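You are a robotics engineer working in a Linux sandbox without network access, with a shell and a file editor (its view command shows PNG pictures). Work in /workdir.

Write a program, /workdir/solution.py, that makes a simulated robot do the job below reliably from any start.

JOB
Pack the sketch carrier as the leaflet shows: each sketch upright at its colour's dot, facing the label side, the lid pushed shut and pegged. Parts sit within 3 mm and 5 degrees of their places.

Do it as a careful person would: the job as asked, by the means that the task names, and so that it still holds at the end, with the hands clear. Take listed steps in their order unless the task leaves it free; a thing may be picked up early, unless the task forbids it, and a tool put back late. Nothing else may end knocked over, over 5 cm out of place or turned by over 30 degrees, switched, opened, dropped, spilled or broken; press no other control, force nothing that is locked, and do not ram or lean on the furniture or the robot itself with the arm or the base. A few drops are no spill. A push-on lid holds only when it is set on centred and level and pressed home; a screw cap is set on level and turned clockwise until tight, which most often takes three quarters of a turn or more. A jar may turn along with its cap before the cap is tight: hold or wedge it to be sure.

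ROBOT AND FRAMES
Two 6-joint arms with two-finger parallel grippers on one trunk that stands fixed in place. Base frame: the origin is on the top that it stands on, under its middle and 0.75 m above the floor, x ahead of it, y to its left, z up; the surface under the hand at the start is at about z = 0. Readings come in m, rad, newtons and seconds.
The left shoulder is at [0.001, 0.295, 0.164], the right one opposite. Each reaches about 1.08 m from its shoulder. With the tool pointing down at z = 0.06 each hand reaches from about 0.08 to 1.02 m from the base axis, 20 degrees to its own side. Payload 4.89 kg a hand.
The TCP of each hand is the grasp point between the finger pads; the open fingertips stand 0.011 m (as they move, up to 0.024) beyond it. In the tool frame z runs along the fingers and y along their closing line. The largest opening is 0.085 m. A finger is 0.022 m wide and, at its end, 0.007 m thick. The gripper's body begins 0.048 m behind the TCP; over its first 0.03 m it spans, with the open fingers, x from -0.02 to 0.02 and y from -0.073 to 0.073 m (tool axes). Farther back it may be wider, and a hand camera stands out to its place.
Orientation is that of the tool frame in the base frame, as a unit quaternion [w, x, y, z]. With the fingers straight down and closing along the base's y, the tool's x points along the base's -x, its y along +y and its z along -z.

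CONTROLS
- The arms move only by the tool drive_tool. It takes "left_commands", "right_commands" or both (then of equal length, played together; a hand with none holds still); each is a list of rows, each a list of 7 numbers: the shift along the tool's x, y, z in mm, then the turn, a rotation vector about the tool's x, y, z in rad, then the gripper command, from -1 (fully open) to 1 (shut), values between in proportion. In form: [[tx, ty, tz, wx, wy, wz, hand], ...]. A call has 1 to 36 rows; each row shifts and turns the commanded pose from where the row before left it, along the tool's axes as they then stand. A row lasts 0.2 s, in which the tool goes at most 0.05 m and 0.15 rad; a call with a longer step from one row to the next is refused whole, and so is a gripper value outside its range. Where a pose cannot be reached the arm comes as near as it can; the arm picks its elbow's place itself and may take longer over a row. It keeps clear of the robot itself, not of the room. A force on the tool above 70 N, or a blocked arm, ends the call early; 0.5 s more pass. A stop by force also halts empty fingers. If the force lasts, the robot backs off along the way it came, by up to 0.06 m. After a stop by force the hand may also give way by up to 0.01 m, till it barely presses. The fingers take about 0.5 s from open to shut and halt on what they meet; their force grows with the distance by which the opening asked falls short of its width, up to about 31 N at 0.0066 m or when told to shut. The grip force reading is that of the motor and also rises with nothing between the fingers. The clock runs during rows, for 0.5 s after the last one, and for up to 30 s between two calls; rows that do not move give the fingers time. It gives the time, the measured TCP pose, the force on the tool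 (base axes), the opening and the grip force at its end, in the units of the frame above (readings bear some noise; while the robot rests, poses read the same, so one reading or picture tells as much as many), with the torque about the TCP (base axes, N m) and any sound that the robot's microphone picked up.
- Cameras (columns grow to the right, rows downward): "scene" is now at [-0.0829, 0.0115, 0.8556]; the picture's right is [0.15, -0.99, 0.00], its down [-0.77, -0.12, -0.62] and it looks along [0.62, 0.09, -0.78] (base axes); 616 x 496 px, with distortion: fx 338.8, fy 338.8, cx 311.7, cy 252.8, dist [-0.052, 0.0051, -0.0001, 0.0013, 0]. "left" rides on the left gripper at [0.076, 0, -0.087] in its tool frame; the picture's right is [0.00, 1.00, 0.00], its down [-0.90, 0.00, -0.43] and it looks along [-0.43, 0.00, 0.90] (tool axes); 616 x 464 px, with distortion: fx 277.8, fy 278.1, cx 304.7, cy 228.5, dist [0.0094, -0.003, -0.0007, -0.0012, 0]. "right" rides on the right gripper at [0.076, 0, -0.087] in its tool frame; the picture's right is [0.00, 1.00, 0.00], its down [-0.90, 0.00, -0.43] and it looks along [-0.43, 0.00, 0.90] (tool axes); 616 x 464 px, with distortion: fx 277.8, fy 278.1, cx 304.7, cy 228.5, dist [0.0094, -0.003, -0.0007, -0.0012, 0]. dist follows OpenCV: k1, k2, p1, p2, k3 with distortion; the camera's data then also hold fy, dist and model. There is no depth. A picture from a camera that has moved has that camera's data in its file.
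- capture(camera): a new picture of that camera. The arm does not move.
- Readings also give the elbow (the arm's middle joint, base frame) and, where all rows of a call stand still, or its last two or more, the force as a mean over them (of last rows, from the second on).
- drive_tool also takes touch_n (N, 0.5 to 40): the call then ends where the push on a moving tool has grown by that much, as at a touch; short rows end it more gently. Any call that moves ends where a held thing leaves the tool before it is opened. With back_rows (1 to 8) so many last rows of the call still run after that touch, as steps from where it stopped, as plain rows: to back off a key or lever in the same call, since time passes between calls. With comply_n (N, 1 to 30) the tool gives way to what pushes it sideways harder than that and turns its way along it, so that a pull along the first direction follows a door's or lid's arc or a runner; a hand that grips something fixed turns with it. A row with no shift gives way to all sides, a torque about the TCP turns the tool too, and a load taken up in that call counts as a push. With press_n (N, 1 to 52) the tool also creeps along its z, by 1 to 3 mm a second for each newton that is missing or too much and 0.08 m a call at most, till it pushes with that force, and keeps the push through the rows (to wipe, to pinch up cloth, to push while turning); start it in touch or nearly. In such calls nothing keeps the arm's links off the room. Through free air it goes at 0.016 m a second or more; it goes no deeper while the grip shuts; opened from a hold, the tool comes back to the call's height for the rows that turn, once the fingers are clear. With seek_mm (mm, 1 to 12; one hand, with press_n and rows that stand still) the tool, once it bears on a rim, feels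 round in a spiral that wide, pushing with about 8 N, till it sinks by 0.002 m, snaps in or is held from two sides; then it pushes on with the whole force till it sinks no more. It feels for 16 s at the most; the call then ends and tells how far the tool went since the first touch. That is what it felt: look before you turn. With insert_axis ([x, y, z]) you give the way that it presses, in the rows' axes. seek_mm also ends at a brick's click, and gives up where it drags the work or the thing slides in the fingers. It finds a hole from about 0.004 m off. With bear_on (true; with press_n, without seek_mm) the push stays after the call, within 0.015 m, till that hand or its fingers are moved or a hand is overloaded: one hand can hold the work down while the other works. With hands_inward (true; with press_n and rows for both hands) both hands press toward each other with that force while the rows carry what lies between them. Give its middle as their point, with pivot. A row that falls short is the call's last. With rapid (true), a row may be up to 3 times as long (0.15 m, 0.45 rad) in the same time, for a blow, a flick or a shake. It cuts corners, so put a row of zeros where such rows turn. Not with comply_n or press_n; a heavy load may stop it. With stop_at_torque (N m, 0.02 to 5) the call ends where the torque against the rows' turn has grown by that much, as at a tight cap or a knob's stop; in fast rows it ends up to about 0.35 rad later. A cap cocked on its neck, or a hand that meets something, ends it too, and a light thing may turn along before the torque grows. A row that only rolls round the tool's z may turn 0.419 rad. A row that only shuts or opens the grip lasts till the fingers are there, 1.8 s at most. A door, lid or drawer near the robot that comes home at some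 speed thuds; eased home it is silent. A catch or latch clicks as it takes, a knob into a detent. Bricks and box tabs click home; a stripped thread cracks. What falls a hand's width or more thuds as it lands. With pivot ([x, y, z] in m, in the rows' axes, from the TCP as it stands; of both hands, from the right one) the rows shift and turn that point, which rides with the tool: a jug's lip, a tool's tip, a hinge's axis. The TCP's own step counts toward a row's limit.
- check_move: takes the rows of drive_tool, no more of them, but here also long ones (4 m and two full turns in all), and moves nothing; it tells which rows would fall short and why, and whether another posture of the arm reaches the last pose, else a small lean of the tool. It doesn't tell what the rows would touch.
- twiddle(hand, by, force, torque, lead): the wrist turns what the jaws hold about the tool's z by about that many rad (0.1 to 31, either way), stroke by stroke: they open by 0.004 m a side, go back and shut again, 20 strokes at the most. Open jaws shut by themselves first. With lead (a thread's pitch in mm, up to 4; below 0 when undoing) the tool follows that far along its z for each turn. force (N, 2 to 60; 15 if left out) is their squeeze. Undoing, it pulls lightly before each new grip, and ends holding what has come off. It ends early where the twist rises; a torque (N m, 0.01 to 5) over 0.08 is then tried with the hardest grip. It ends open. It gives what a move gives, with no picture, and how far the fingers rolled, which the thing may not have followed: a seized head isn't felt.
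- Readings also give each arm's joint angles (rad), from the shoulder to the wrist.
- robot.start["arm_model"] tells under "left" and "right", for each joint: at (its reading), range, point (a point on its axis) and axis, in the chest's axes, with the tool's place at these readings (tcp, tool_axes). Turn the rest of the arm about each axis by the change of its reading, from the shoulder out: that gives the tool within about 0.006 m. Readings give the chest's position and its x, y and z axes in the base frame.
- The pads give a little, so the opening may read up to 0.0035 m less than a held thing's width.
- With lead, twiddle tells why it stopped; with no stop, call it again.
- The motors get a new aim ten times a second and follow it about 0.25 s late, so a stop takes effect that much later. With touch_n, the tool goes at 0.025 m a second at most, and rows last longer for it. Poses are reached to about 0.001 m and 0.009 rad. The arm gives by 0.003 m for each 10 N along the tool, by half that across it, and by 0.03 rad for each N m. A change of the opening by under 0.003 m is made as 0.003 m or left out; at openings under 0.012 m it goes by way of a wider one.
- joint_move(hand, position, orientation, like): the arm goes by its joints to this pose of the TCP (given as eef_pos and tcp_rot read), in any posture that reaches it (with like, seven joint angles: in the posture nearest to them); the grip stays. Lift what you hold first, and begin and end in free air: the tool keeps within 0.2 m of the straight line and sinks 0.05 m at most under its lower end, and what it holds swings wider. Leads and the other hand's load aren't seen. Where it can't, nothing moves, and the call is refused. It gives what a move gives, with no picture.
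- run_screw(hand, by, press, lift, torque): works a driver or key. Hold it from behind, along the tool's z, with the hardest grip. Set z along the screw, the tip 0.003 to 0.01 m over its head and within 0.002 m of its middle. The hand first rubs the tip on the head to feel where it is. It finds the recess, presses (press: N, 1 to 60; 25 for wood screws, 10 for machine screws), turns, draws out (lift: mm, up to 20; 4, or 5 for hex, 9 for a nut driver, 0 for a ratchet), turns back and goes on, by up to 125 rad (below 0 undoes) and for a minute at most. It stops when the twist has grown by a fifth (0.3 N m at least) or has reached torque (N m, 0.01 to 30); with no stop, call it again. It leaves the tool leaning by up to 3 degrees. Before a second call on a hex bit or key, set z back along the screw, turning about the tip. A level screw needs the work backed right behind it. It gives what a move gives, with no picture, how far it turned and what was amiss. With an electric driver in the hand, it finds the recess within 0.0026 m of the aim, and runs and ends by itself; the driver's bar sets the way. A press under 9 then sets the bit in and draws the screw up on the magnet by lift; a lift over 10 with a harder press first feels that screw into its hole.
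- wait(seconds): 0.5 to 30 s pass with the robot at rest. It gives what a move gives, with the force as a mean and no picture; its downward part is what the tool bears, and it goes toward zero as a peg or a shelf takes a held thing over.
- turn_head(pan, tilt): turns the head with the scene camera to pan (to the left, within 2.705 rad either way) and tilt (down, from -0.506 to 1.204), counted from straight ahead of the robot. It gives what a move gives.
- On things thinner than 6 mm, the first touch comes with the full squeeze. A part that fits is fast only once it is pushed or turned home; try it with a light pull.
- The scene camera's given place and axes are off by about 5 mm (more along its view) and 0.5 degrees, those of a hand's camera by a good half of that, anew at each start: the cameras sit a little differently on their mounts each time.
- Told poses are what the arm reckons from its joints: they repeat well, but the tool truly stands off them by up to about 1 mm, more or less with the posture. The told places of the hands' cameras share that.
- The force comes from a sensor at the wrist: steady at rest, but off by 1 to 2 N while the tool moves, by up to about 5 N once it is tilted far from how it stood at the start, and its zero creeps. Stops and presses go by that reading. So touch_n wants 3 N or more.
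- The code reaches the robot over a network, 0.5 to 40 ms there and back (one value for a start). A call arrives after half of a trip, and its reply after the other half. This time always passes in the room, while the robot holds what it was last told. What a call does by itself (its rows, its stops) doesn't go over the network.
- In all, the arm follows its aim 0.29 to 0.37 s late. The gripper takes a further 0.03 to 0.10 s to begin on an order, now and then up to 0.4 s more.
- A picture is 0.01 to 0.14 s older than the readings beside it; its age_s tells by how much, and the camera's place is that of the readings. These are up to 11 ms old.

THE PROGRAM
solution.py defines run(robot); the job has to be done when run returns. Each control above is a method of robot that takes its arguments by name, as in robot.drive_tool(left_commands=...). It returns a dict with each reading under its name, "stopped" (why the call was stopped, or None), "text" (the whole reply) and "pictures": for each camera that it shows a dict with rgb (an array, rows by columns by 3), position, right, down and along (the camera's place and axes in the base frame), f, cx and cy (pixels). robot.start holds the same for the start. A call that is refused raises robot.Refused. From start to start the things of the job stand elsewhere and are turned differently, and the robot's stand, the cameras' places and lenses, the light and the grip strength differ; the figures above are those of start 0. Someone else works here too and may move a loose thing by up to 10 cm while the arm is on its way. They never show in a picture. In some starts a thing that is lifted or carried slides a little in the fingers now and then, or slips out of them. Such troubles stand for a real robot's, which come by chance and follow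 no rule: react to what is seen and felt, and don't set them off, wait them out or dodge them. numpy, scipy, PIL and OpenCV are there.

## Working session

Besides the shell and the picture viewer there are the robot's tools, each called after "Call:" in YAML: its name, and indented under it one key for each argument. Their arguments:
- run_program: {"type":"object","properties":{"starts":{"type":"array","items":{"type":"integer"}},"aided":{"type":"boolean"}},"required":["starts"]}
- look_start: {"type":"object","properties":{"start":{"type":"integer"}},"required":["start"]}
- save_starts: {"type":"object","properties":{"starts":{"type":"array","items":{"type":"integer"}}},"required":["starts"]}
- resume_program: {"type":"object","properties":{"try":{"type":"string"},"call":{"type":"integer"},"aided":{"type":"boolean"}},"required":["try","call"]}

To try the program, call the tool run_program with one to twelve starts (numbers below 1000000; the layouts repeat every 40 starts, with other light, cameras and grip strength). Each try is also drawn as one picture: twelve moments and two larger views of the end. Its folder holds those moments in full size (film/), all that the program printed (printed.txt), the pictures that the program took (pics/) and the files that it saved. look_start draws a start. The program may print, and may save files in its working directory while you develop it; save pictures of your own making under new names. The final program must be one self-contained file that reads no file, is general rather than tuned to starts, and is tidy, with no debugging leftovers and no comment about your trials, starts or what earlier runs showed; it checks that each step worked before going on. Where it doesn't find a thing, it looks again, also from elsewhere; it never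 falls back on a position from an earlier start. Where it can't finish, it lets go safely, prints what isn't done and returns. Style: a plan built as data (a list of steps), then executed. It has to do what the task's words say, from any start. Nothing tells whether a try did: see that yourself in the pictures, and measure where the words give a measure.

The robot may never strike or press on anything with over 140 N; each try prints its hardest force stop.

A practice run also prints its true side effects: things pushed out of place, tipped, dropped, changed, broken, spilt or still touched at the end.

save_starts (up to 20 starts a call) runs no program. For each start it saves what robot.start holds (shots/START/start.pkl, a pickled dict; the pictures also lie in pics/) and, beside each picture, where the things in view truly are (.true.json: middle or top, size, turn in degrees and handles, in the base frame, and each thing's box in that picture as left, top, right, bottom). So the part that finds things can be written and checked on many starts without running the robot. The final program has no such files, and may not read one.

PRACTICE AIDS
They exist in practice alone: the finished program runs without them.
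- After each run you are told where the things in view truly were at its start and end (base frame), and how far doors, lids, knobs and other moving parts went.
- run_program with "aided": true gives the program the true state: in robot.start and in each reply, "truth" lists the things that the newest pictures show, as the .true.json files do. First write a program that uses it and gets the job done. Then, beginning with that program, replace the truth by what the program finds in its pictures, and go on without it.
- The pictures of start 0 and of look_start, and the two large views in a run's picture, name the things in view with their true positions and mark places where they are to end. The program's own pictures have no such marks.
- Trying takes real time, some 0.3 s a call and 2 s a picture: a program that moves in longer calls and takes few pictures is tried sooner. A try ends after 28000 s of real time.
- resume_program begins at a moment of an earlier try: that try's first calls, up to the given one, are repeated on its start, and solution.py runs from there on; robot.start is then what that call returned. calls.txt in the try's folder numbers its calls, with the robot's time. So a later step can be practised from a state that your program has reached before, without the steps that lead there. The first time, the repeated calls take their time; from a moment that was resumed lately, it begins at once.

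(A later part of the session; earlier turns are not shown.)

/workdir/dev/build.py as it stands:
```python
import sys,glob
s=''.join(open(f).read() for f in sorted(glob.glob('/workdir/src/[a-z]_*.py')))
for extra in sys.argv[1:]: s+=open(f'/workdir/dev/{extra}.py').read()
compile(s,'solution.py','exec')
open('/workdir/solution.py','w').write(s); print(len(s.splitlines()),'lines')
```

```bash
cd /workdir; cat src/a_head.py src/g_arm.py src/h_hand.py src/i_job.py
```

```text
"""Packs six sketches into their carrier, slides the lid shut and pegs it."""
import contextlib
import itertools
from collections import namedtuple

import cv2
import numpy as np
from scipy.optimize import least_squares
from scipy.spatial.transform import Rotation

# Sizes of the parts, in metres. Places on the carrier are in its own frame:
# the origin is under its middle, x points to the label, y to the rail with the dots.
BOARD_Z = 0.011
RIM_Z = 0.120
RAIL_Z = 0.1105
CARRIER_HALF = 0.076
DOT_Y = 0.0665
DOT_RADIUS = 0.0043
SLOT_Y = -0.0065
SEAT_Z = 0.017
HOLE_Y = 0.0655
SKETCH_LENGTH, SKETCH_HEIGHT, SKETCH_THICKNESS = 0.125, 0.090, 0.003
STAND_TOP_Z = 0.031

# A paint is a list of (lowest hue, highest hue, least saturation), hues in degrees.
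# slot: place along the carrier; tint: log ratio of the dot's colour to that of the wood.
Colour = namedtuple("Colour", "slot tint paint")
COLOURS = {
    "pink": Colour(0.050, (0.12, -0.22, 0.41), [(315, 361, 0.22)]),
    "yellow": Colour(0.030, (0.14, 0.21, -0.52), [(39, 72, 0.64), (49, 72, 0.42)]),
    "blue": Colour(0.010, (-1.12, -0.29, 0.58), [(195, 235, 0.26)]),
    "green": Colour(-0.010, (-0.96, -0.12, -0.16), [(88, 165, 0.24)]),
    "orange": Colour(-0.030, (0.12, -0.33, -0.82), [(13, 26, 0.67), (14, 22.5, 0.5)]),
    "purple": Colour(-0.050, (-0.54, -0.71, 0.35), [(245, 312, 0.24)]),
}

UP = np.array([0.0, 0.0, 1.0])
FINGERS_DOWN = np.diag([-1.0, 1.0, -1.0])


# ---------------------------------------------------------------- geometry

def about(axis, degrees):
    return Rotation.from_euler(axis, degrees, degrees=True).as_matrix()


def turned(vector):
    return Rotation.from_rotvec(vector).as_matrix()


def turn_of(matrix):
    return Rotation.from_matrix(matrix).as_rotvec()


def unit(vector):
    return vector / np.linalg.norm(vector, axis=-1, keepdims=True)


def wrapped(degrees):
    return (degrees + 180.0) % 360.0 - 180.0


def heading(vector):
    return np.degrees(np.arctan2(vector[1], vector[0]))


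class Pose:
    """A frame: its origin and its axes (columns) in the parent frame."""

    def __init__(self, origin, axes=np.eye(3)):
        self.origin = np.array(origin, float)
        self.axes = np.array(axes, float)

    def __mul__(self, other):
        return Pose(self.point(other.origin), self.axes @ other.axes)

    def point(self, points):
        return np.asarray(points, float) @ self.axes.T + self.origin

    def inverse(self):
        return Pose(-self.origin @ self.axes, self.axes.T)

    def shifted(self, vector):
        return Pose(self.origin + vector, self.axes)

    def raised(self, height):
        return self.shifted(UP * height)

    def at_height(self, z):
        return self.raised(z - self.origin[2])

    def backed(self, distance):
        return self * Pose(-UP * distance)

    def nudged(self, change):
        """Shifted and turned along and about its own axes."""
        return self * Pose(change[:3], turned(change[3:]))

    @property
    def yaw(self):
        return heading(self.axes[:, 0])


def flat_pose(x, y, yaw, z=0.0):
    return Pose([x, y, z], about("z", yaw))


# ---------------------------------------------------------------- the arms

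class Trouble(Exception):
    """A step has gone wrong; another go at it may put that right."""


class Unseen(Trouble):
    """A thing isn't where it was looked for."""


class Slip(Trouble):
    """A thing has left a hand."""

    def __init__(self, hand):
        super().__init__(f"it slipped out of the {hand.side} hand")
        self.place = hand.pose.point(0.05 * UP)


def pointing(yaw, tilt=0.0):
    """Fingers down with the camera looking toward yaw, and the wrist leaning that way by tilt."""
    return about("z", yaw) @ about("y", tilt) @ FINGERS_DOWN


def ways(start, goal, step):
    """The rows' poses for a straight move: turning the short way round, then the long way."""
    turn = turn_of(start.axes.T @ goal.axes)
    angle, shift = np.linalg.norm(turn), goal.origin - start.origin
    for share in [1] if angle < 0.3 else [1, 1 - 2 * np.pi / angle]:
        count = max(1, int(np.ceil(max(np.linalg.norm(shift) / step, abs(share) * angle / min(0.13, 6 * step)))))
        yield [Pose(start.origin + shift * part, start.axes @ turned(turn * share * part)) for part in np.arange(1, count + 1) / count]


class Arm:
    """An arm's kinematics, to tell beforehand whether it can follow a way."""

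    def __init__(self, reply, side):
        model = reply["arm_model"][side]
        chest = Pose(reply["chest position"], np.array(reply["chest axes"]).T)
        self.used = np.array([low < high for low, high in model["range"]])
        self.rest = np.array(model["at"])[self.used]
        self.limits = np.array(model["range"])[self.used]
        self.points = chest.point(model["point"])[self.used]
        self.axes = unit(np.array(model["axis"])[self.used] @ chest.axes.T)
        self.tool = chest * Pose(model["tcp"], Rotation.from_matrix(np.array(model["tool_axes"]).T).as_matrix())
        self.leaflet_x = np.inf

    def posture(self, joints):
        """The tool's pose, and a point on and the direction of each joint's axis."""
        carried, points, axes = Pose(np.zeros(3)), [], []
        for point, axis, turn in zip(self.points, self.axes, turned(self.axes * (joints - self.rest)[:, None])):
            points.append(carried.point(point))
            axes.append(carried.axes @ axis)
            carried = carried * Pose(point - turn @ point, turn)
        return carried * self.tool, np.array(points), np.array(axes)

    def clears_leaflet(self, points, axes):
        """Whether the upper arm stays above the leaflet, which stands between the shoulders from leaflet_x on."""
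        upper_arm = points[2] - points[1]
        x, y, z = np.linspace(points[1], points[2] - axes[1] * (upper_arm @ axes[1]), 30).T
        return not np.any((x > self.leaflet_x) & (np.abs(y) < 0.22) & (z < 0.34))

    def solve(self, pose, joints):
        """The joint angles for a pose near the given ones, or None."""
        for _ in range(10):
            tool, points, axes = self.posture(joints)
            miss = np.r_[pose.origin - tool.origin, turn_of(pose.axes @ tool.axes.T)]
            if np.abs(miss).max() < 0.001:
                within = (joints > self.limits[:, 0] + 0.04) & (joints < self.limits[:, 1] - 0.04)
                return joints if within.all() and self.clears_leaflet(points, axes) else None
            slopes = np.c_[np.cross(axes, tool.origin - points), axes].T
            joints = joints + slopes.T @ np.linalg.solve(slopes @ slopes.T + 1e-5 * np.eye(6), miss)
        return None

    def route(self, start, joints, goals, step):
        """The poses, row by row, from start through the goals, each turn taken the way round that the wrist allows."""
        path = []
        for goal in goals:
            for leg in ways(path[-1] if path else start, goal, step):
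                end = joints
                for pose in leg:
                    end = None if end is None else self.solve(pose, end)
                if end is not None:
                    break
            else:
                return None
            path, joints = path + leg, end
        return path


class Hand:
    """Moves one hand and reads its sensors."""

    TRAVEL_Z = 0.24

    def __init__(self, robot, side):
        self.robot, self.side, self.reply = robot, side, robot.start
        self.arm = Arm(robot.start, side)
        self.outward = 1 if side == "left" else -1
        self.rest = Pose([0.36, 0.34 * self.outward, 0.38], pointing(-90))
        self.mount = np.zeros(7)
        self.aim = self.pose
        self.camera = self.pose.inverse() * View(robot.start["pictures"][side]).told
        self.opening = 0.085
        self.picked_at = None
        self.travel_z = self.TRAVEL_Z
        self.first_joints = self.read("joint angles")

    def read(self, name):
        return np.array(self.reply[f"{self.side}_{name}"])

    @property
    def pose(self):
        return Pose(self.read("eef_pos"), Rotation.from_quat(np.roll(self.read("tcp_rot"), -1)).as_matrix()).raised(self.mount[6])

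    @property
    def gap(self):
        return float(self.read("finger_gap"))

    def remount(self, mount):
        self.aim, self.mount = self.aim.raised(mount[6] - self.mount[6]), mount

    def route(self, goals, step=0.045):
        return self.arm.route(self.aim, self.read("joint angles")[self.arm.used], goals, step)

    def rows(self, path):
        steps = [a.inverse() * b for a, b in zip([self.aim, *path], path)]
        return np.array([[*(1000 * row.origin), *turn_of(row.axes), 1 - 2 * self.opening / 0.085] for row in steps])

    def can_follow(self, *goals):
        """Whether the joints allow a way through the goals on which the robot keeps clear of itself."""
        path = self.route(goals)
        if path is None:
            return False
        rows = self.rows(path[::-1][::1 + len(path) // 36][::-1])
        return "fall short" not in self.robot.check_move(**{f"{self.side}_commands": rows.tolist()})["text"]

    def move(self, *goals, step=0.045, opening=None, still=0, touch=None):
        """Goes straight through the goals, step by step; tells whether a touch of that many newtons ended it."""
        path = self.route(goals, step)
        if path is None:
            raise Trouble(f"the {self.side} hand cannot reach there")
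        self.opening = self.opening if opening is None else opening
        end = path[-1] if path else self.aim
        rows = self.rows(path + [end] * still)
        guard = {} if touch is None else {"touch_n": touch}
        for first in range(0, len(rows), 36):
            self.reply = self.robot.drive_tool(**{f"{self.side}_commands": rows[first:first + 36].tolist()}, **guard)
            if self.reply["stopped"]:
                return self.stopped(self.reply["stopped"])
        return self.arrived(end, touch is None and np.linalg.norm(rows[:, :3], axis=1).sum() > 15)

    def stopped(self, reason):
        self.aim = self.pose
        if "left the tool" in reason:
            raise Slip(self)
        if "as much as was asked" not in reason:
            raise Trouble(reason)
        return True

    def arrived(self, goal, freely):
        """Keeps track of the commanded pose, which the robot doesn't tell, and which free moves reveal."""
        miss = goal.inverse() * self.pose
        if np.linalg.norm(miss.origin) > 0.012 or np.linalg.norm(turn_of(miss.axes)) > 0.1:
            self.aim = self.pose
            raise Trouble(f"the {self.side} hand fell short")
        self.aim = goal.nudged(np.r_[0.5 * miss.origin, 0.3 * turn_of(miss.axes)]) if freely else goal
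        return False

    def way_to(self, goal, *beyond):
        """The corners of a way to the goal that passes above everything on the board and can go on from there; or None."""
        start, end = (pose.at_height(max(pose.origin[2], self.travel_z)) for pose in (self.aim, goal))
        level = max(start.origin[2], end.origin[2])
        leaning_out = [Pose(pose.origin, about("x", -25 * self.outward) @ pose.axes) for pose in (start, end)]
        ways_over = [[start.at_height(level), end.at_height(level), goal], [start, end, goal], [start, self.rest, end, goal], [*leaning_out, goal]]
        if np.linalg.norm((goal.origin - self.aim.origin)[:2]) < 0.02 and np.linalg.norm(turn_of(goal.axes.T @ self.aim.axes)) < 0.2:
            ways_over = [[goal]]
        return next((way for way in ways_over if self.can_follow(*way, *beyond)), None)

    def reaches(self, *goals):
        return self.way_to(*goals) is not None

    def travel(self, goal, *beyond, **options):
        way = self.way_to(goal, *beyond)
        if way is None:
            raise Trouble(f"the {self.side} hand cannot reach there")
        self.move(*way, **options)

    def park(self):
        if np.linalg.norm(self.aim.origin - self.rest.origin) < 0.01:
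            return
        if self.reaches(self.rest):
            return self.travel(self.rest)
        self.move(self.aim.at_height(max(self.aim.origin[2], self.TRAVEL_Z)))
        self.reply = self.robot.joint_move(hand=self.side, position=self.rest.origin.tolist(), like=self.first_joints.tolist(),
                                           orientation=np.roll(Rotation.from_matrix(self.rest.axes).as_quat(), 1).tolist())
        self.aim = self.pose

    def vantage(self, point, yaw, distance, tilt=0.0, above=0.0):
        """The pose from which the camera has the point in its middle, or above that by a share of the distance."""
        axes = pointing(yaw, tilt)
        return Pose(point - axes @ self.camera.point([0, -above * distance, distance]), axes)

    def facing(self, point, toward, distance):
        """A pose from which the camera, standing toward that side of the point, sees it clear of the fingers; or None."""
        toward = unit(np.array(toward, float))
        yaw, tilt = heading(toward) if toward[2] < 0.999 else 90, np.degrees(np.arccos(toward[2]))
        poses = [self.vantage(point, yaw + turn, distance, sign * tilt, 0.38) for turn, sign in ((180, -1), (0, 1))]
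        return next((pose for pose in poses if self.reaches(pose)), None)

    def look(self):
        return View(self.robot.capture(camera=self.side)["pictures"][self.side], self.mount)

    def look_from(self, pose, *beyond, **options):
        self.travel(pose, *beyond, still=2, **options)
        return self.look()

    def reach_for(self, grasp):
        """Brings the open fingers down round a thing, gently over the last stretch; gives the pose that this began at."""
        approach = grasp.backed(0.025)
        self.move(approach)
        if self.move(grasp, step=0.005, touch=6) and np.linalg.norm(self.pose.origin - grasp.origin) > 0.004:
            self.move(approach, step=0.01)
            raise Trouble("the fingers met something on their way in")
        return approach

    def take(self, grasp, width):
        """Shuts the fingers on a thing of that width."""
        approach, opening = self.reach_for(grasp), self.opening
        self.move(opening=0.0, still=4)
        if abs(self.gap - width) > 0.0022:
            self.move(opening=opening, still=3)
            self.move(approach, step=0.01)
            raise Trouble("the fingers missed it")

    def lift(self, travel_z=TRAVEL_Z):
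        self.picked_at, self.travel_z = self.aim, travel_z
        self.move(self.aim.at_height(max(travel_z, self.aim.origin[2] + 0.13)), step=0.025)

    def check_grip(self):
        if self.gap < 0.0008:
            raise Slip(self)

    def release(self, opening, rise, aside=0.0):
        """Opens only as far as asked, giving way a little to one side, and draws the fingers straight back."""
        self.picked_at, self.travel_z = None, self.TRAVEL_Z
        self.move(self.aim.shifted(aside), opening=opening, still=3)
        self.move(self.aim.backed(rise), step=0.01)

    def clear(self):
        """Sets down what the hand holds where it took it from, and goes to rest."""
        if self.picked_at is not None and self.gap > 0.0008:
            self.travel(self.picked_at.raised(0.035))
            self.move(self.picked_at.raised(-0.002), step=0.003, touch=4)
        if self.opening == 0:
            self.release(self.gap + 0.01, 0.04)
        self.park()


# ---------------------------------------------------------------- the job

class Job:
    """The hands, and what is known of the things."""

    def __init__(self, robot):
        self.robot = robot
        self.left, self.right = Hand(robot, "left"), Hand(robot, "right")
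        self.carrier = self.lid = None
        self.stands, self.faces, self.lost_at = {}, {}, {}
        self.begun, self.packed, self.tried = set(), set(), []

    def other(self, hand):
        return self.right if hand is self.left else self.left

    def use(self, hand):
        """Gets the other hand out of this one's way."""
        self.other(hand).park()
        return hand

    def hand_for(self, point):
        return self.left if point[1] > self.carrier.origin[1] else self.right

    def scene(self):
        return View(self.robot.capture(camera="scene")["pictures"]["scene"])

    def overviews(self):
        """Pictures of the whole work place, each from somewhere else."""
        for hand, x, y in [(self.left, 0.52, 0.05), (self.right, 0.62, -0.12), (self.left, 0.62, 0.25), (self.right, 0.46, -0.25)]:
            yield self.use(hand).look_from(Pose([x, y, 0.42], pointing(0)))

    def see_carrier(self, view):
        """Takes the carrier's pose from a picture; tells whether it showed."""
        dots = find_dots(view, self.carrier.point([0, DOT_Y, 0]), 0.09)
        dots = dots if len(dots) >= 3 else find_dots(view, self.carrier.origin, 0.26)
        carrier = fit_carrier(view, dots)
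        self.carrier = carrier or self.carrier
        return carrier is not None

    def watch_carrier(self, hand, place, **options):
        """Looks at the carrier from a place in its frame, again if it has moved, and from beside if need be."""
        for aside in [0, 0, 0.015, -0.015, 0.03]:
            before = self.carrier
            view = hand.look_from(before * place.shifted([aside, 0, abs(aside)]), **options)
            if self.see_carrier(view) and np.linalg.norm(self.carrier.origin - before.origin) < 0.008:
                return view
        raise Unseen("the carrier's dots don't show")

    def on_carrier(self, point):
        return np.abs(self.carrier.inverse().point(point)[:2]).max() < CARRIER_HALF + 0.005

    def floor_at(self, view, pixel):
        """The height of what shows at a pixel: the carrier's top or the board."""
        return RAIL_Z + 0.003 if self.on_carrier(view.onto(pixel, RAIL_Z)[0]) else BOARD_Z

    def first_go(self, name):
        first = name not in self.begun
        self.begun.add(name)
        return first


def find_carrier(job):
    for view in job.overviews():
        middle = view.onto(view.centre - [0, 60], RAIL_Z)[0]
        job.carrier = fit_carrier(view, find_dots(view, middle, 0.3))
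        if job.carrier is not None:
            job.lid = find_lid(view, job.on_carrier)
            job.left.arm.leaflet_x = job.right.arm.leaflet_x = job.carrier.origin[0] - 0.29
            return
    raise Trouble("the carrier doesn't show")


def calibrate(job, side):
    """Finds out how a hand's camera sits, from the carrier's dots."""
    hand = job.use(getattr(job, side))
    hand.remount(np.zeros(7))
    job.watch_carrier(hand, Pose([0, 0.04, 0.3], pointing(-90)))
    sightings = []
    for z, yaw, tilt in [(0.3, -90, 0), (0.2, -90, -20), (0.2, -90, 25), (0.2, -90, 0), (0.2, 0, 0)]:
        hand.move(job.carrier * Pose([0, 0.04, z], pointing(yaw, tilt)), still=2)
        view = hand.look()
        dots = find_dots(view, job.carrier.point([0, DOT_Y, 0]), 0.09)
        sightings += [(view, dots)] * (len(dots) >= 3)
    if len(sightings) < 4:
        raise Trouble("too few of the carrier's dots show")
    mount, carrier, miss = fit_mount(sightings, job.carrier)
    if miss > 0.8:
        raise Trouble("the pictures of the carrier don't agree")
    hand.remount(mount)
    job.carrier = carrier
```

```bash
cd /workdir; cat src/j_room.py src/k_sketches.py; cat dev/hook.py
```

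```text
# ---------------------------------------------------------------- keeping clear of things

def box_points(pose, half, spacing=0.007):
    grid = np.meshgrid(*(np.linspace(-size, size, 2 + int(2 * size / spacing)) for size in half))
    return pose.point(np.stack(grid, -1).reshape(-1, 3))


def carrier_points(job):
    walls = []
    for yaw, top in [(0, RIM_Z), (90, RAIL_Z), (180, RIM_Z), (270, RIM_Z)]:
        wall = job.carrier * flat_pose(0, 0, yaw) * Pose([CARRIER_HALF - 0.003, 0, (top + BOARD_Z) / 2])
        walls.append(box_points(wall, [0.003, CARRIER_HALF, (top - BOARD_Z) / 2]))
    return np.concatenate(walls)


def handle_points(lid):
    return box_points(lid.raised(-HANDLE_HALF[2]), HANDLE_HALF)


def obstacle_points(job, name, near):
    """Points near a place on the carrier, the leaflet, the lid's handle, the stands and all sketches but the named one."""
    leaflet = Pose(job.carrier.origin + [-0.18, 0.03, 0.135], about("y", -17))
    points = [carrier_points(job), box_points(leaflet, [0, 0.27, 0.14], 0.02)]
    if job.lid is not None and name != "lid":
        points.append(handle_points(job.lid))
    for other, stand in job.stands.items():
        points.append(box_points(stand.at_height(STAND_TOP_Z - 0.005), [0.012, 0.035, 0.005]))
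        if other != name:
            points.append(box_points(job.carrier * slot_of(other) if other in job.packed else stand, SKETCH_HALF * [0, 1, 1]))
    points = np.concatenate(points)
    return points[np.linalg.norm(points - near, axis=1) < 0.35]


def finger_reach(opening):
    """How far the fingertips stand beyond the TCP."""
    return 0.024 - 0.013 * (opening / 0.085) ** 2


def gripper_boxes(opening):
    """The middles and half sizes of boxes round the fingers, their links, the body, the wrist and the camera."""
    tip, half = finger_reach(opening), opening / 2
    x, width, length, first, last = np.array([
        (0, 0.011, half + 0.008, tip - 0.03, tip), (0, 0.012, half + 0.018, tip - 0.043, tip - 0.03),
        (0, 0.02, half + 0.032, tip - 0.065, tip - 0.043), (0, 0.02, min(half + 0.042, 0.073), tip - 0.08, tip - 0.065),
        (0, 0.02, 0.067, -0.095, tip - 0.08), (0, 0.04, 0.043, -0.16, -0.063), (0, 0.06, 0.06, -0.34, -0.16),
        (0.07, 0.026, 0.03, -0.125, -0.075)]).T
    return np.c_[x, 0 * x, (first + last) / 2], np.c_[width, length, (last - first) / 2]


def gripper_points(tool, opening):
    return np.concatenate([box_points(tool * Pose(middle), half, 0.015) for middle, half in zip(*gripper_boxes(opening))])


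def clearance(points, tool, opening):
    """How far the gripper would be from the points."""
    local = tool.inverse().point(points)
    return min((np.abs(local - middle) - half).max(1).min(initial=1.0) for middle, half in zip(*gripper_boxes(opening)))


def lowest_gripper_z(tool, opening):
    middles, halves = gripper_boxes(opening)
    return (tool.point(middles)[:, 2] - halves @ np.abs(tool.axes[2])).min()


# ---------------------------------------------------------------- packing a sketch

SKETCH_GRIP = Pose([0, 0, SKETCH_HEIGHT / 2 + 0.005], pointing(-90))


def slot_of(name):
    """Where a sketch is to end, in the carrier's frame."""
    return Pose([COLOURS[name].slot, SLOT_Y, SEAT_Z + SKETCH_HEIGHT / 2])


def sketch_spots(job, name):
    """Rough places where a sketch may be, from ever more pictures."""
    def pictures():
        yield job.scene()
        job.left.park()
        job.right.park()
        yield job.scene()
        yield from job.overviews()

    for view in pictures():
        spots = [spot for spot in spot_sketch(view, name) if np.linalg.norm(spot - job.carrier.origin) < 0.55]
        yield from spots[:2]


def beside(point, aside):
    return Pose(point + [aside, -0.03, 0], pointing(-90)).at_height(0.21)


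def sight_standing(job, name, spots):
    """A close picture of a sketch that stands at one of the spots, and its pose with x toward the robot."""
    for near in spots:
        hand = job.use(job.hand_for(near))
        for aside in (-0.09, -0.14, -0.09):
            if not hand.reaches(beside(near, aside)):
                continue
            view = hand.look_from(beside(near, aside), opening=0.015)
            sketch = find_sketch(view, name, near)
            if sketch is not None and sketch.axes[2, 2] > 0.9:
                off, near = np.linalg.norm((sketch.origin - near)[:2]), sketch.origin
                if off < 0.03:
                    return view, sketch
    raise Unseen("it doesn't show")


def locate_standing(job, name):
    """The pose of a sketch that stands upright; its painted face is sought on both sides, and noted at first sight."""
    known = name in job.faces
    view, sketch = sight_standing(job, name, [job.stands[name].origin] if known else sketch_spots(job, name))
    faces = [face_image(side, sketch) for side in (view, job.hand_for(sketch.origin).look_from(beside(sketch.origin, 0.1)))]
    painted = np.argmax([detail_of(face) for face in faces])
    sketch = sketch * flat_pose(0, 0, 180 * painted)
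    if not known:
        job.faces[name], job.stands[name] = faces[painted], sketch
    if abs(sketch.axes[2, 0]) > 0.1 or face_likeness(faces[painted], job.faces[name]) < 0.5:
        raise Unseen("it doesn't stand upright")
    return sketch


def take_standing(job, name):
    sketch = locate_standing(job, name)
    plumb = about("z", sketch.yaw) @ about("x", np.degrees(np.arcsin(sketch.axes[2, 1])))
    grasp = Pose((sketch * SKETCH_GRIP).point(0.015 * UP), plumb @ SKETCH_GRIP.axes).backed(0.015)
    hand = job.use(job.hand_for(sketch.origin))
    hand.travel(grasp.backed(0.06), opening=0.04)
    hand.take(grasp, SKETCH_THICKNESS)
    hand.lift()
    return hand


def take_sketch(job, name):
    try:
        return take_standing(job, name)
    except Unseen:
        if name not in job.faces:
            raise
    return take_fallen(job, name)


def lower_into_slot(hand, seat):
    """Takes the held sketch past the high wall, then the rail, then the ribs; tells whether it got down.

    seat is the hand's pose with the sketch home.
    """
    def bottom_at(z, toward_rail=0.0):
        return seat.shifted(seat.axes[:, 0] * toward_rail).raised(z - SEAT_Z)

    hand.move(bottom_at(RIM_Z + 0.012, 0.003), step=0.015)
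    if hand.move(bottom_at(RAIL_Z + 0.005, 0.003), step=0.003, touch=4):
        return False
    hand.move(bottom_at(RAIL_Z + 0.005), step=0.002, still=1)
    if hand.move(bottom_at(0.096), step=0.002, touch=4):
        return False
    if not hand.move(bottom_at(SEAT_Z + 0.008), step=0.005, touch=7):
        hand.move(bottom_at(SEAT_Z - 0.004), step=0.002, touch=4)
    return hand.pose.origin[2] < seat.origin[2] + 0.014


def insert_sketch(job, hand, name):
    hover = slot_of(name).shifted([0, -0.010, 0.128]) * SKETCH_GRIP
    for across, along in [(0, 0), (0, 0.001), (0, -0.001), (0.001, 0), (-0.001, 0), (0, 0.002), (0, -0.002)]:
        view = job.watch_carrier(hand, hover)
        hand.check_grip()
        grip = held_sketch(view, hand.pose * SKETCH_GRIP.inverse()).inverse() * hand.pose
        if lower_into_slot(hand, job.carrier * slot_of(name).shifted([across, along, 0]) * grip):
            return hand.release(0.007, 0.04, -0.0012 * job.carrier.axes[:, 0])
        hand.move(hand.aim.at_height(Hand.TRAVEL_Z), step=0.015)
    raise Trouble("it doesn't go into its slot")


def sketch_is_packed(job, hand, name):
    """Looks from beside the slot: from right above, a sketch that is wedged in it looks like one that is home."""
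    try:
        view = job.watch_carrier(hand, Pose([COLOURS[name].slot - 0.055, 0, Hand.TRAVEL_Z], pointing(-90)))
    except Unseen:
        return False
    return edge_shows(view, job.carrier * slot_of(name))


def pack_sketch(job, name):
    if job.first_go(name) or not sketch_is_packed(job, job.use(job.left), name):
        try:
            hand = take_sketch(job, name)
            insert_sketch(job, hand, name)
        except Slip as slip:
            job.lost_at[name] = slip.place
            raise
        hand.move(hand.aim.raised(0.02), opening=0.06)
        if not sketch_is_packed(job, hand, name):
            raise Trouble("it isn't in its slot")
    job.packed.add(name)


# ======== dev hook
import pickle, sys, traceback
np.set_printoptions(suppress=True, precision=1, linewidth=250)
_LOG = open("log.txt", "w")
_N = [0]; _T = {}
_old_print = print
def _log(*a): _old_print(*a, file=_LOG, flush=True)
def print(*a): _old_print(*a); _log("PRINT", *a)
def _short(n): return n.replace(' sea sketch','').replace('sketch carrier ','').replace('sketch ','').replace('sliding ','').replace('locking ','')
def _who():
    names = [f.name for f in traceback.extract_stack()[:-2]]
    return "/".join([n for n in names[names.index("carry_out") + 1:] if n not in ("travel", "look_from", "_move", "<genexpr>", "new", "take_fallen", "carry_out", "pack_sketch", "take_sketch", "look", "use", "capture")][-3:]) if "carry_out" in names else ""
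def _pp(p): return f"{p.origin*1000} y{p.yaw:.1f} t{np.degrees(np.arcsin(p.axes[2,0])):.1f},{np.degrees(np.arcsin(p.axes[2,1])):.1f}" if p is not None else None
_old_move = Hand.move
def _move(self, *goals, **k):
    try:
        return _old_move(self, *goals, **k)
    finally:
        r = self.reply; g = goals[-1] if goals else self.aim
        st = (r["stopped"] or "")
        st = "TOUCH" if "as much as was asked" in st else st[:90]
        _log(f"{r['clock']:6.1f} {self.side[0]} {_who()} {g.origin*1000} e{(self.pose.origin-g.origin)*1000} r{np.degrees(turn_of(self.pose.axes@g.axes.T))} F{self.read('ft_force')} gap{self.gap*1000:.1f} {st} {r.get('heard') or ''}")
Hand.move = _move
class _Spy:
    def __init__(self, robot): self.r = robot; self.start = robot.start; self.Refused = robot.Refused; self.job = None
    def __getattr__(self, n): return getattr(self.r, n)
    def check_move(self, **k):
        r = self.r.check_move(**k)
        if "fall short" in r["text"]: _log("      CHECK", _who(), r["text"][:150])
        return r
    def joint_move(self, **k):
        _log("      JOINT_MOVE"); return self.r.joint_move(**k)
    def capture(self, camera):
        r = self.r.capture(camera=camera); p = dict(r["pictures"][camera]); _N[0] += 1
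        p["rgb"] = np.array(p["rgb"]); p["truth"] = r.get("truth")
        if camera != "scene":
            h = getattr(self.job, camera); p["mount"] = h.mount; p["tcp"] = (h.pose.origin, h.pose.axes)
        pickle.dump(p, open(f"p{_N[0]:03d}.pkl", "wb"))
        now = {_short(t["name"]): t for t in p["truth"] or []}
        changed = [f"{n} {np.array(t['centre'])*1000} y{t.get('yaw')} t{t.get('tilt')}" for n, t in now.items() if n in list(COLOURS) + ["lid", "peg", "carrier", "leaflet"] and (n not in _T or (_T[n]["centre"], _T[n].get("yaw"), _T[n].get("tilt")) != (t["centre"], t.get("yaw"), t.get("tilt")))]
        _T.update(now)
        _log(f"   PIC {_N[0]} {camera} {_who()} TRUTH", "; ".join(changed))
        return r
def _wrap(name, show):
    old = globals()[name]
    def new(*a, **k):
        r = old(*a, **k); _log("     ", name, show(r, *a)); return r
    globals()[name] = new
_wrap("fit_carrier", lambda r, v, d: f"{len(d)} {_pp(r)}")
_wrap("find_sketch", lambda r, *a: _pp(r))
_wrap("find_fallen", lambda r, *a: f"{r[1]:.2f} {_pp(r[0])} " + (f"n{r[0].axes[:,0]*100} top{r[0].axes[:,2]*100}" if r[0] else ""))
_wrap("sight_fallen", lambda r, *a: _pp(r))
_wrap("inspect_held", lambda r, j, h, n, g: f"{r.origin*1000} top{r.axes[:,2]*100} guess {g.origin*1000} {g.axes[:,2]*100}")
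_wrap("held_sketch", lambda r, v, e: f"{_pp(r)} d{(r.origin-e.origin)*1000}")
_wrap("find_lid", lambda r, *a: _pp(r))
_wrap("find_lid_in_groove", lambda r, v, c: r and _pp(c.inverse() * r))
_wrap("find_peg", lambda r, *a: [f"{p.origin*1000} a{p.axes[:,2]*100}" for p, _ in r])
_wrap("peg_shows", lambda r, *a: r)
_wrap("sight_peg", lambda r, *a: r and f"{r.origin*1000} a{r.axes[:,2]*100}")
_wrap("locate_peg", lambda r, *a: f"{r[0].side} merit {r[1].merit*1000:.1f} open {r[1].opening*1000:.0f} axis {r[1].held.axes[:,2]*100} held {r[1].held.origin*1000} back {-r[1].pose.axes[:,2]*100}")
_wrap("edge_shows", lambda r, *a: r)
_wrap("spot_sketch", lambda r, v, n: n + " " + " | ".join(str(p*1000) for p in r))
_wrap("fit_mount", lambda r, *a: f"{r[0]*1000} {_pp(r[1])} {r[2]:.2f}")
_old_init = Job.__init__
def _init(self, robot): _old_init(self, robot); robot.job = self
Job.__init__ = _init
_old_carry = carry_out
def carry_out(job, step):
    _log("=====", step.what); return _old_carry(job, step)
_old_run = run
def run(robot):
    _old_run(_Spy(robot))
_wrap("held_lid", lambda r, v, e: f"d{(e.inverse()*r).origin*1000}")
_oe = edge_shows
def edge_shows(view, sketch):
    image = view.patch(sketch * Pose([0, 0.015, SKETCH_HALF[2]]), 0.006, 0.035, 0.0005)[0]
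    left, middle, right = (image[:, first:first + 9] for first in (0, 8, 16))
    contrast = np.linalg.norm(middle - np.linspace(left, right, 21), axis=3).min(0)
    _log("      edge contrast %.0f" % np.percentile(contrast.max(1), 20)); return _oe(view, sketch)
_oc2 = close_on
def close_on(job, hand, pinch):
    _log("      PINCH", hand.side, f"merit {pinch.merit*1000:.1f} open {pinch.opening*1000:.1f} back {-pinch.pose.axes[:,2]*100}"); return _oc2(job, hand, pinch)
_wrap("sight_in_carrier", lambda r, j, n: f"{r[1]:.2f} {(r[0].origin)*1000} n{r[0].axes[:,0]*100} top{r[0].axes[:,2]*100}")
```

```bash
cd /workdir; cat src/m_lidpeg.py
```

```text
# ---------------------------------------------------------------- shutting the lid

LID_GRIP_HEIGHT = 0.005
MOUTH_Y = 0.0715
BACKSTOP = Pose([0, -0.094, 0.085], pointing(-90, 45))


def lid_grips():
    return [Pose(UP * LID_GRIP_HEIGHT, pointing(yaw)) for yaw in (0, 180)]


def lid_at(front, lift=0.0):
    """The lid in line with its groove and its front edge at that y, in the carrier's frame."""
    return Pose([0, front - LID_FRONT, LID_SHUT.origin[2] + lift])


def lid_spots(job):
    """Rough poses of the lid: where it was seen before, then from ever more pictures."""
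    for lid in itertools.chain([job.lid], (find_lid(view, job.on_carrier) for view in job.overviews())):
        if lid is not None and not job.on_carrier(lid.origin):
            yield lid


def locate_lid(job, hand):
    """The lid's pose and the grip for it; the hand ends right above that grip."""
    for lid in lid_spots(job):
        job.use(hand)
        for _ in range(4):
            grips = [grip for grip in lid_grips() if hand.reaches((lid * grip).raised(0.12), lid * grip, job.carrier * lid_at(DOT_Y, 0.1) * grip)]
            if not grips:
                break
            before, lid = lid, find_lid(hand.look_from((lid * grips[0]).raised(0.12), opening=0.04), job.on_carrier)
            if lid is None:
                break
            if np.linalg.norm(lid.origin - before.origin) < 0.008 and abs(wrapped(lid.yaw - before.yaw)) < 10:
                return lid, grips[0]
    raise Trouble("it doesn't show")


def brace_carrier(job, hand):
    """Sets open fingers behind the carrier, which would slide away from a push."""
    hand.travel(job.carrier * BACKSTOP.shifted([0, -0.02, 0]), opening=0.085)
    hand.move(job.carrier * BACKSTOP, step=0.003, touch=4)


def unbrace_carrier(job, hand):
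    hand.move(job.carrier * BACKSTOP.shifted([0, -0.03, 0.01]), step=0.015)
    hand.park()


def enter_groove(job, hand, grip):
    """Feels for the rail with the lid's front edge and slides it a little way in; gives the height found, or None."""
    def tool_at(front, lift):
        return job.carrier * lid_at(front, lift) * grip

    hand.move(tool_at(MOUTH_Y, 0.016), step=0.02)
    if not hand.move(tool_at(MOUTH_Y, -0.006), step=0.0015, touch=3):
        return None
    found = hand.pose.origin[2] - tool_at(MOUTH_Y, 0).origin[2]
    for lift in found + np.array([0.0, 0.0007, -0.0007, 0.0014]):
        hand.move(tool_at(MOUTH_Y, lift), step=0.003, still=1)
        if not hand.move(tool_at(0.04, lift), step=0.003, touch=8):
            return lift
    return None


def lid_in_groove(job, hand):
    """The lid's pose in the carrier's frame, or None if it is not in its groove."""
    for yaw in (0, 20):
        view = job.watch_carrier(hand, Pose([0, 0.04, 0.23], pointing(yaw)), opening=0.04)
        lid = find_lid_in_groove(view, job.carrier)
        if lid is not None:
            return job.carrier.inverse() * lid
    return None


def in_line(lid):
    return lid is not None and abs(lid.origin[0]) < 0.0016


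def is_shut(lid):
    return in_line(lid) and lid.origin[1] - LID_SHUT.origin[1] < 0.002


def take_lid(job, hand):
    lid, grip = locate_lid(job, hand)
    hand.take(lid * grip, 2 * HANDLE_HALF[1])
    hand.lift()
    return grip


def draw_lid_out(job, hand, lid):
    """Takes a lid that lies askew on the carrier and draws it back off the rail."""
    grip = lid_grips()[0]
    hand.take(job.carrier * lid * grip, 2 * HANDLE_HALF[1])
    hand.move(hand.aim.shifted(job.carrier.axes[:, 1] * (lid_at(0.095).origin[1] - lid.origin[1])), step=0.008)
    hand.picked_at = hand.aim.shifted(job.carrier.axes[:, 1] * 0.01).at_height(BOARD_Z + HANDLE_HEIGHT + LID_GRIP_HEIGHT)
    return grip


def slide_lid_in(job, hand, helper, grip):
    """Slides the held lid into its groove, almost to the end."""
    hover = lid_at(0.095, 0.035) * grip
    hand.travel(job.carrier * hover)
    brace_carrier(job, helper)
    for across in (0, 0.0012, -0.0012):
        view = job.watch_carrier(hand, hover)
        hand.check_grip()
        held = Pose([across, 0, 0]) * held_lid(view, hand.pose * grip.inverse()).inverse() * hand.pose
        lift = enter_groove(job, hand, held)
        if lift is not None:
            hand.picked_at = None
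            hand.move(job.carrier * LID_SHUT.shifted([0, 0.008, lift]) * held, step=0.005, touch=14)
            return hand.move(opening=0.04, still=3)
        hand.move(job.carrier * lid_at(0.095, 0.02) * grip, step=0.005)
    raise Trouble("it doesn't go into its groove")


def push_lid_home(job, hand):
    """Pushes the handle with one of the open fingers that stand round it, till the lid stops."""
    toward_rail = job.carrier.axes[:, 1]
    travel = (hand.aim.origin - (job.carrier * LID_SHUT).origin) @ toward_rail + 0.011
    if not hand.move(hand.aim.shifted(-toward_rail * (travel - 0.003)), step=0.005, touch=14):
        hand.move(hand.aim.shifted(-toward_rail * 0.015), step=0.002, touch=12)
    hand.move(hand.aim.shifted(toward_rail * 0.006), hand.aim.shifted(toward_rail * 0.006).raised(0.03), step=0.01)


def shut_lid(job):
    hand, helper = job.left, job.right
    lid = None if job.first_go("lid") else lid_in_groove(job, job.use(hand))
    if not is_shut(lid):
        if in_line(lid):
            brace_carrier(job, helper)
            hand.reach_for(job.carrier * lid * lid_grips()[0])
        else:
            slide_lid_in(job, hand, helper, take_lid(job, hand) if lid is None else draw_lid_out(job, hand, lid))
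        push_lid_home(job, hand)
        unbrace_carrier(job, helper)
        if not is_shut(lid_in_groove(job, hand)):
            raise Trouble("it isn't shut")
    job.lid = job.carrier * LID_SHUT


# ---------------------------------------------------------------- pegging the lid

PEG_DEPTH, PEG_PLAY, PEG_OPENING = 0.0175, 0.010, 0.03
PEG_SEARCH = [(0.13, -0.08, 90, 0.36), (0.13, -0.05, -90, 0.36), (0.1, -0.22, 90, 0.36), (0.0, 0.0, 90, 0.36), (0.13, 0.12, -90, 0.36),
              (-0.08, -0.15, 0, 0.4), (-0.08, 0.18, -45, 0.4), (0.05, -0.4, 90, 0.4), (0.05, 0.33, -90, 0.4), (-0.15, 0.0, 180, 0.36)]


def peg_hand(job, point):
    return job.use(job.hand_for(point - [0, 0.11, 0]))


def peg_spots(job):
    """Rough poses of the peg, from pictures of ever more of the space round the carrier."""
    for x, y, yaw, distance in PEG_SEARCH:
        point = job.carrier.origin + [x, y, 0.03]
        hand = peg_hand(job, point)
        pose = hand.vantage(point, yaw, distance, above=0.2)
        if hand.reaches(pose):
            yield from (peg for peg, _ in find_peg(hand.look_from(pose, opening=PEG_OPENING), point, 0.2, job.floor_at)[:2])


def sight_peg(job, hand, peg):
    """The peg's pose from two close looks across each other; or None."""
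    earlier = []
    for yaw in job.carrier.yaw + np.array([90, 0, 165, -90, 135, 45, -45, -135]):
        pose = hand.vantage(peg.origin, yaw, 0.26)
        line = np.linspace(peg.origin, (pose * hand.camera).origin, 20)
        blocked = peg.origin[2] < RAIL_Z and any(job.on_carrier(point) and point[2] < RIM_Z + 0.02 for point in line)
        if blocked or any(not 70 < abs(wrapped(yaw - before)) < 140 for before, _ in earlier) or not hand.reaches(pose):
            continue
        view = hand.look_from(pose, opening=PEG_OPENING)
        for peg, outline in find_peg(view, peg.origin, 0.14, job.floor_at)[:1]:
            for _, sighting in earlier:
                miss, fitted = fit_any_peg([sighting, (view, outline)], job.floor_at(view, outline.mean(0)))
                if miss < 0.0013:
                    return fitted
            earlier = [(yaw, (view, outline))]
    return None


def points_away(held):
    """Whether a peg held like this can go into its hole: its pin points away from the hand."""
    return held.axes[2, 2] < -0.6


def peg_holds(job, peg):
    """Upright frames on the peg, and its width along their y: across its head and, if it lies, from end to end."""
    if abs(peg.axes[2, 2]) > 0.9:
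        return [(flat_pose(0, 0, job.carrier.yaw + yaw).shifted(peg.origin), 2 * PEG_RADIUS) for yaw in range(-135, 181, 45)]
    ends = [(flat_pose(0, 0, heading(peg.axes[:, 2]) + yaw).shifted(peg.point(-UP * PEG_RADIUS)), PEG_LENGTH) for yaw in (90, -90)]
    return ends + [(Pose(peg.origin, about("z", heading(peg.axes[:, 2]) + yaw) @ about("x", roll)), 2 * PEG_RADIUS)
                   for yaw in (0, 180) for roll in (0, 15, -15)]


def peg_grasps(job, peg):
    """Grasps on the peg that keep the gripper off what it rests on and off the things round it."""
    obstacles, floor = obstacle_points(job, None, peg.origin), peg.point(PEG_SURFACE)[:, 2].min()
    for (frame, width), tilt, shift in itertools.product(peg_holds(job, peg), (0, 12, -12, 24, -24, 45, -45), (0, 0.0035, -0.0035, 0.007, -0.007)):
        grasp, opening = frame * Pose(np.zeros(3), pointing(0, tilt)) * Pose([shift, 0, -PEG_DEPTH]), width + PEG_PLAY
        short = max(0, *((lowest_gripper_z(grasp, gap) - floor - 0.0007) / grasp.axes[2, 2] for gap in (width, opening)))
        grasp = grasp.backed(short)
        room = min(0.012, *(clearance(obstacles, grasp.backed(back), opening) for back in (0, 0.05, 0.1)))
        if short < 0.004 and room > -0.002:
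            held = grasp.inverse() * peg
            awkward = short + 0.5 * abs(shift) + 0.0003 * abs(tilt - 1) + 0.000005 * abs(wrapped(frame.yaw - 90)) + 0.1 * width
            yield Pinch(room + 10 * min(room - 0.003, 0) + 0.028 * points_away(held) - awkward - drawback(job, grasp), grasp, opening, held)


def peg_bed(job, hand, grasp):
    """A pose in which the hand lays the held peg beside the carrier, with its head away from it; or None."""
    obstacles = obstacle_points(job, None, job.carrier.origin)
    for aside, turn in itertools.product((0.14 * hand.outward, 0.19, -0.18), (0, 20, -20)):
        place = job.carrier.origin + [-0.015, aside, BOARD_Z + PEG_RADIUS]
        lying = Pose(place, about("z", 90 * np.sign(aside) + turn) @ about("y", 90))
        pose = min((lying * flat_pose(0, 0, roll) * grasp.held.inverse() for roll in range(0, 360, 3)), key=lambda pose: pose.axes[2, 2])
        if clearance(obstacles, pose, grasp.opening) > 0.003 and hand.reaches(pose):
            return pose
    return None


def peg_grasp(job, hand, peg):
    """The best grasp from which the peg can go into its hole, or be laid down for such a grasp; or None."""
    for grasp in best_first(peg_grasps(job, peg), 100):
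        if hand.reaches(grasp.pose.backed(0.1), grasp.pose) and (points_away(grasp.held) or peg_bed(job, hand, grasp) is not None):
            return grasp
    return None


def locate_peg(job):
    """A hand that stands ready to take the peg, and its grasp."""
    for peg in peg_spots(job):
        for _ in range(3):
            hand = peg_hand(job, peg.origin)
            peg = sight_peg(job, hand, peg)
            grasp = None if peg is None else peg_grasp(job, hand, peg)
            if grasp is None:
                break
            if peg_shows(hand.look_from(grasp.pose.backed(0.1), grasp.pose, opening=grasp.opening), peg, 0.004):
                return hand, grasp
    raise Trouble("it doesn't show where it can be taken")


def lay_peg_down(job, hand, grasp):
    bed = peg_bed(job, hand, grasp)
    if bed is None:
        raise Trouble("it can't be laid down")
    hand.travel(bed.raised(0.015))
    hand.move(bed.raised(-0.003), step=0.002, touch=3)
    hand.release(grasp.opening, 0.03)


def take_peg(job):
    """Gives the hand that has the peg, and the peg's pose in its frame."""
    for _ in range(3):
        hand, grasp = locate_peg(job)
        job.tried.append(grasp.pose)
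        hand.take(grasp.pose, grasp.opening - PEG_PLAY)
        job.tried.pop()
        hand.lift()
        if points_away(grasp.held):
            return hand, grasp.held
        lay_peg_down(job, hand, grasp)
    raise Trouble("it can't be turned upright")


def peg_seat(job, hand, held):
    """A pose of the hand in which the held peg is home and the gripper is clear of the carrier."""
    obstacles = np.r_[carrier_points(job), handle_points(job.carrier * LID_SHUT)]
    tilt = np.degrees(np.arctan2(held.axes[0, 2], -held.axes[2, 2]))
    turns = [pointing(yaw, tilt) for yaw in (90, -90, 0, 45, -45, 135, -135, 180)]
    seats = [job.carrier * Pose(PEG_HOME.origin - axes @ held.origin, axes) for axes in turns]
    for seat in sorted(seats, key=lambda seat: round(drawback(job, seat), 3)):
        if clearance(obstacles, seat.raised(0.01), PEG_OPENING) > 0.003 and hand.reaches(seat.raised(0.05), seat):
            return seat
    raise Trouble("the hand cannot bring it to its hole")


def insert_peg(job, hand, held):
    """Lowers the peg till it goes into the hole."""
    job.watch_carrier(hand, Pose([0, 0.075, 0.215], pointing(90)))
    seat = peg_seat(job, hand, held)
    hand.travel(seat.raised(0.05), seat)
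    tries = [radius * np.array([np.sin(angle), -np.cos(angle), 0]) for radius, count in [(0, 1), (0.0017, 6), (0.0033, 10)]
             for angle in np.linspace(0, 2 * np.pi, count, endpoint=False)]
    for offset in tries:
        hand.check_grip()
        goal = seat.shifted(offset)
        hand.move(goal.raised(0.03), step=0.015, still=1)
        hand.move(goal.raised(-0.003), step=0.002, touch=9)
        if hand.pose.origin[2] < goal.origin[2] + 0.0125:
            return hand.release(PEG_OPENING, 0.03)
        hand.move(goal.raised(0.03), step=0.01)
    raise Trouble("it doesn't go into its hole")


def peg_is_home(job, hand):
    view = job.watch_carrier(hand, Pose([0, 0.06, 0.21], pointing(90)))
    return peg_shows(view, job.carrier * PEG_HOME, 0.002)


def peg_lid(job):
    if job.first_go("peg") or not peg_is_home(job, job.use(job.right)):
        hand, held = take_peg(job)
        insert_peg(job, hand, held)
        if not peg_is_home(job, hand):
            raise Trouble("it isn't in its hole")
```

```bash
cd /workdir; python3 dev/build.py hook exp_peg; ls runs | tail -30
```

```text
2115 lines
036_start39
036_start41
036_start44
036_start47
036_start49
036_start53
036_start61
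036_start62
036_start63
036_start64
036_start70
036_start78
037_start1
037_start10
037_start12
037_start13
037_start2
037_start21
037_start3
037_start5
037_start6
037_start8
038_start1
038_start12
038_start2
038_start21
038_start3
038_start5
038_start6
038_start8
```

Call:
resume_program:
  try: "030_start38"
  call: 259

```text
start 38: the program ran to its end; ended at 992 s after 443 calls; force stops 0; side effects: none; picture: runs/039_start38/film.png
truly, at the start (base frame, m): pink sea sketch middle [0.511, -0.22, 0.056], turned 90.0 degrees; yellow sea sketch middle [0.401, 0.355, 0.056], turned 90.0 degrees; blue sea sketch middle [0.401, -0.22, 0.056], turned 90.0 degrees; green sea sketch middle [0.511, 0.355, 0.056], turned 90.0 degrees; orange sea sketch middle [0.621, -0.22, 0.056], turned 90.0 degrees; purple sea sketch middle [0.621, 0.355, 0.056], turned 90.0 degrees; sliding lid middle [0.562, 0.187, 0.023], turned 78.0 degrees; locking peg middle [0.568, -0.073, 0.027], turned -104.0 degrees; sketch carrier middle [0.465, 0.006, 0.065], turned 90.0 degrees; sketch carrier work board middle [0.5, 0.05, 0.015], turned 90.0 degrees; sketch carrier leaflet middle [0.172, 0.031, 0.133], turned 92.0 degrees
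truly, at the end (base frame, m): pink sea sketch middle [0.526, -0.006, 0.062], turned 92.0 degrees; yellow sea sketch middle [0.506, -0.006, 0.062], turned 92.0 degrees; blue sea sketch middle [0.486, -0.007, 0.062], turned 92.0 degrees; green sea sketch middle [0.466, -0.008, 0.062], turned 92.0 degrees; orange sea sketch middle [0.446, -0.008, 0.062], turned 92.0 degrees; purple sea sketch middle [0.426, -0.008, 0.062], turned 92.0 degrees; sliding lid middle [0.476, 0.002, 0.122], turned 91.0 degrees; locking peg middle [0.474, 0.066, 0.13], turned -167.0 degrees
RESULT peg 0 True 48
peg the lid: the fingers met something on their way in
RESULT peg 1 True 143
RESULT peg 2 True 50
peg the lid: it isn't in its hole
peg the lid: it isn't in its hole
peg the lid: it isn't in its hole
peg the lid: it isn't in its hole
peg the lid: it isn't in its hole
RESULT peg 3 False 315
```

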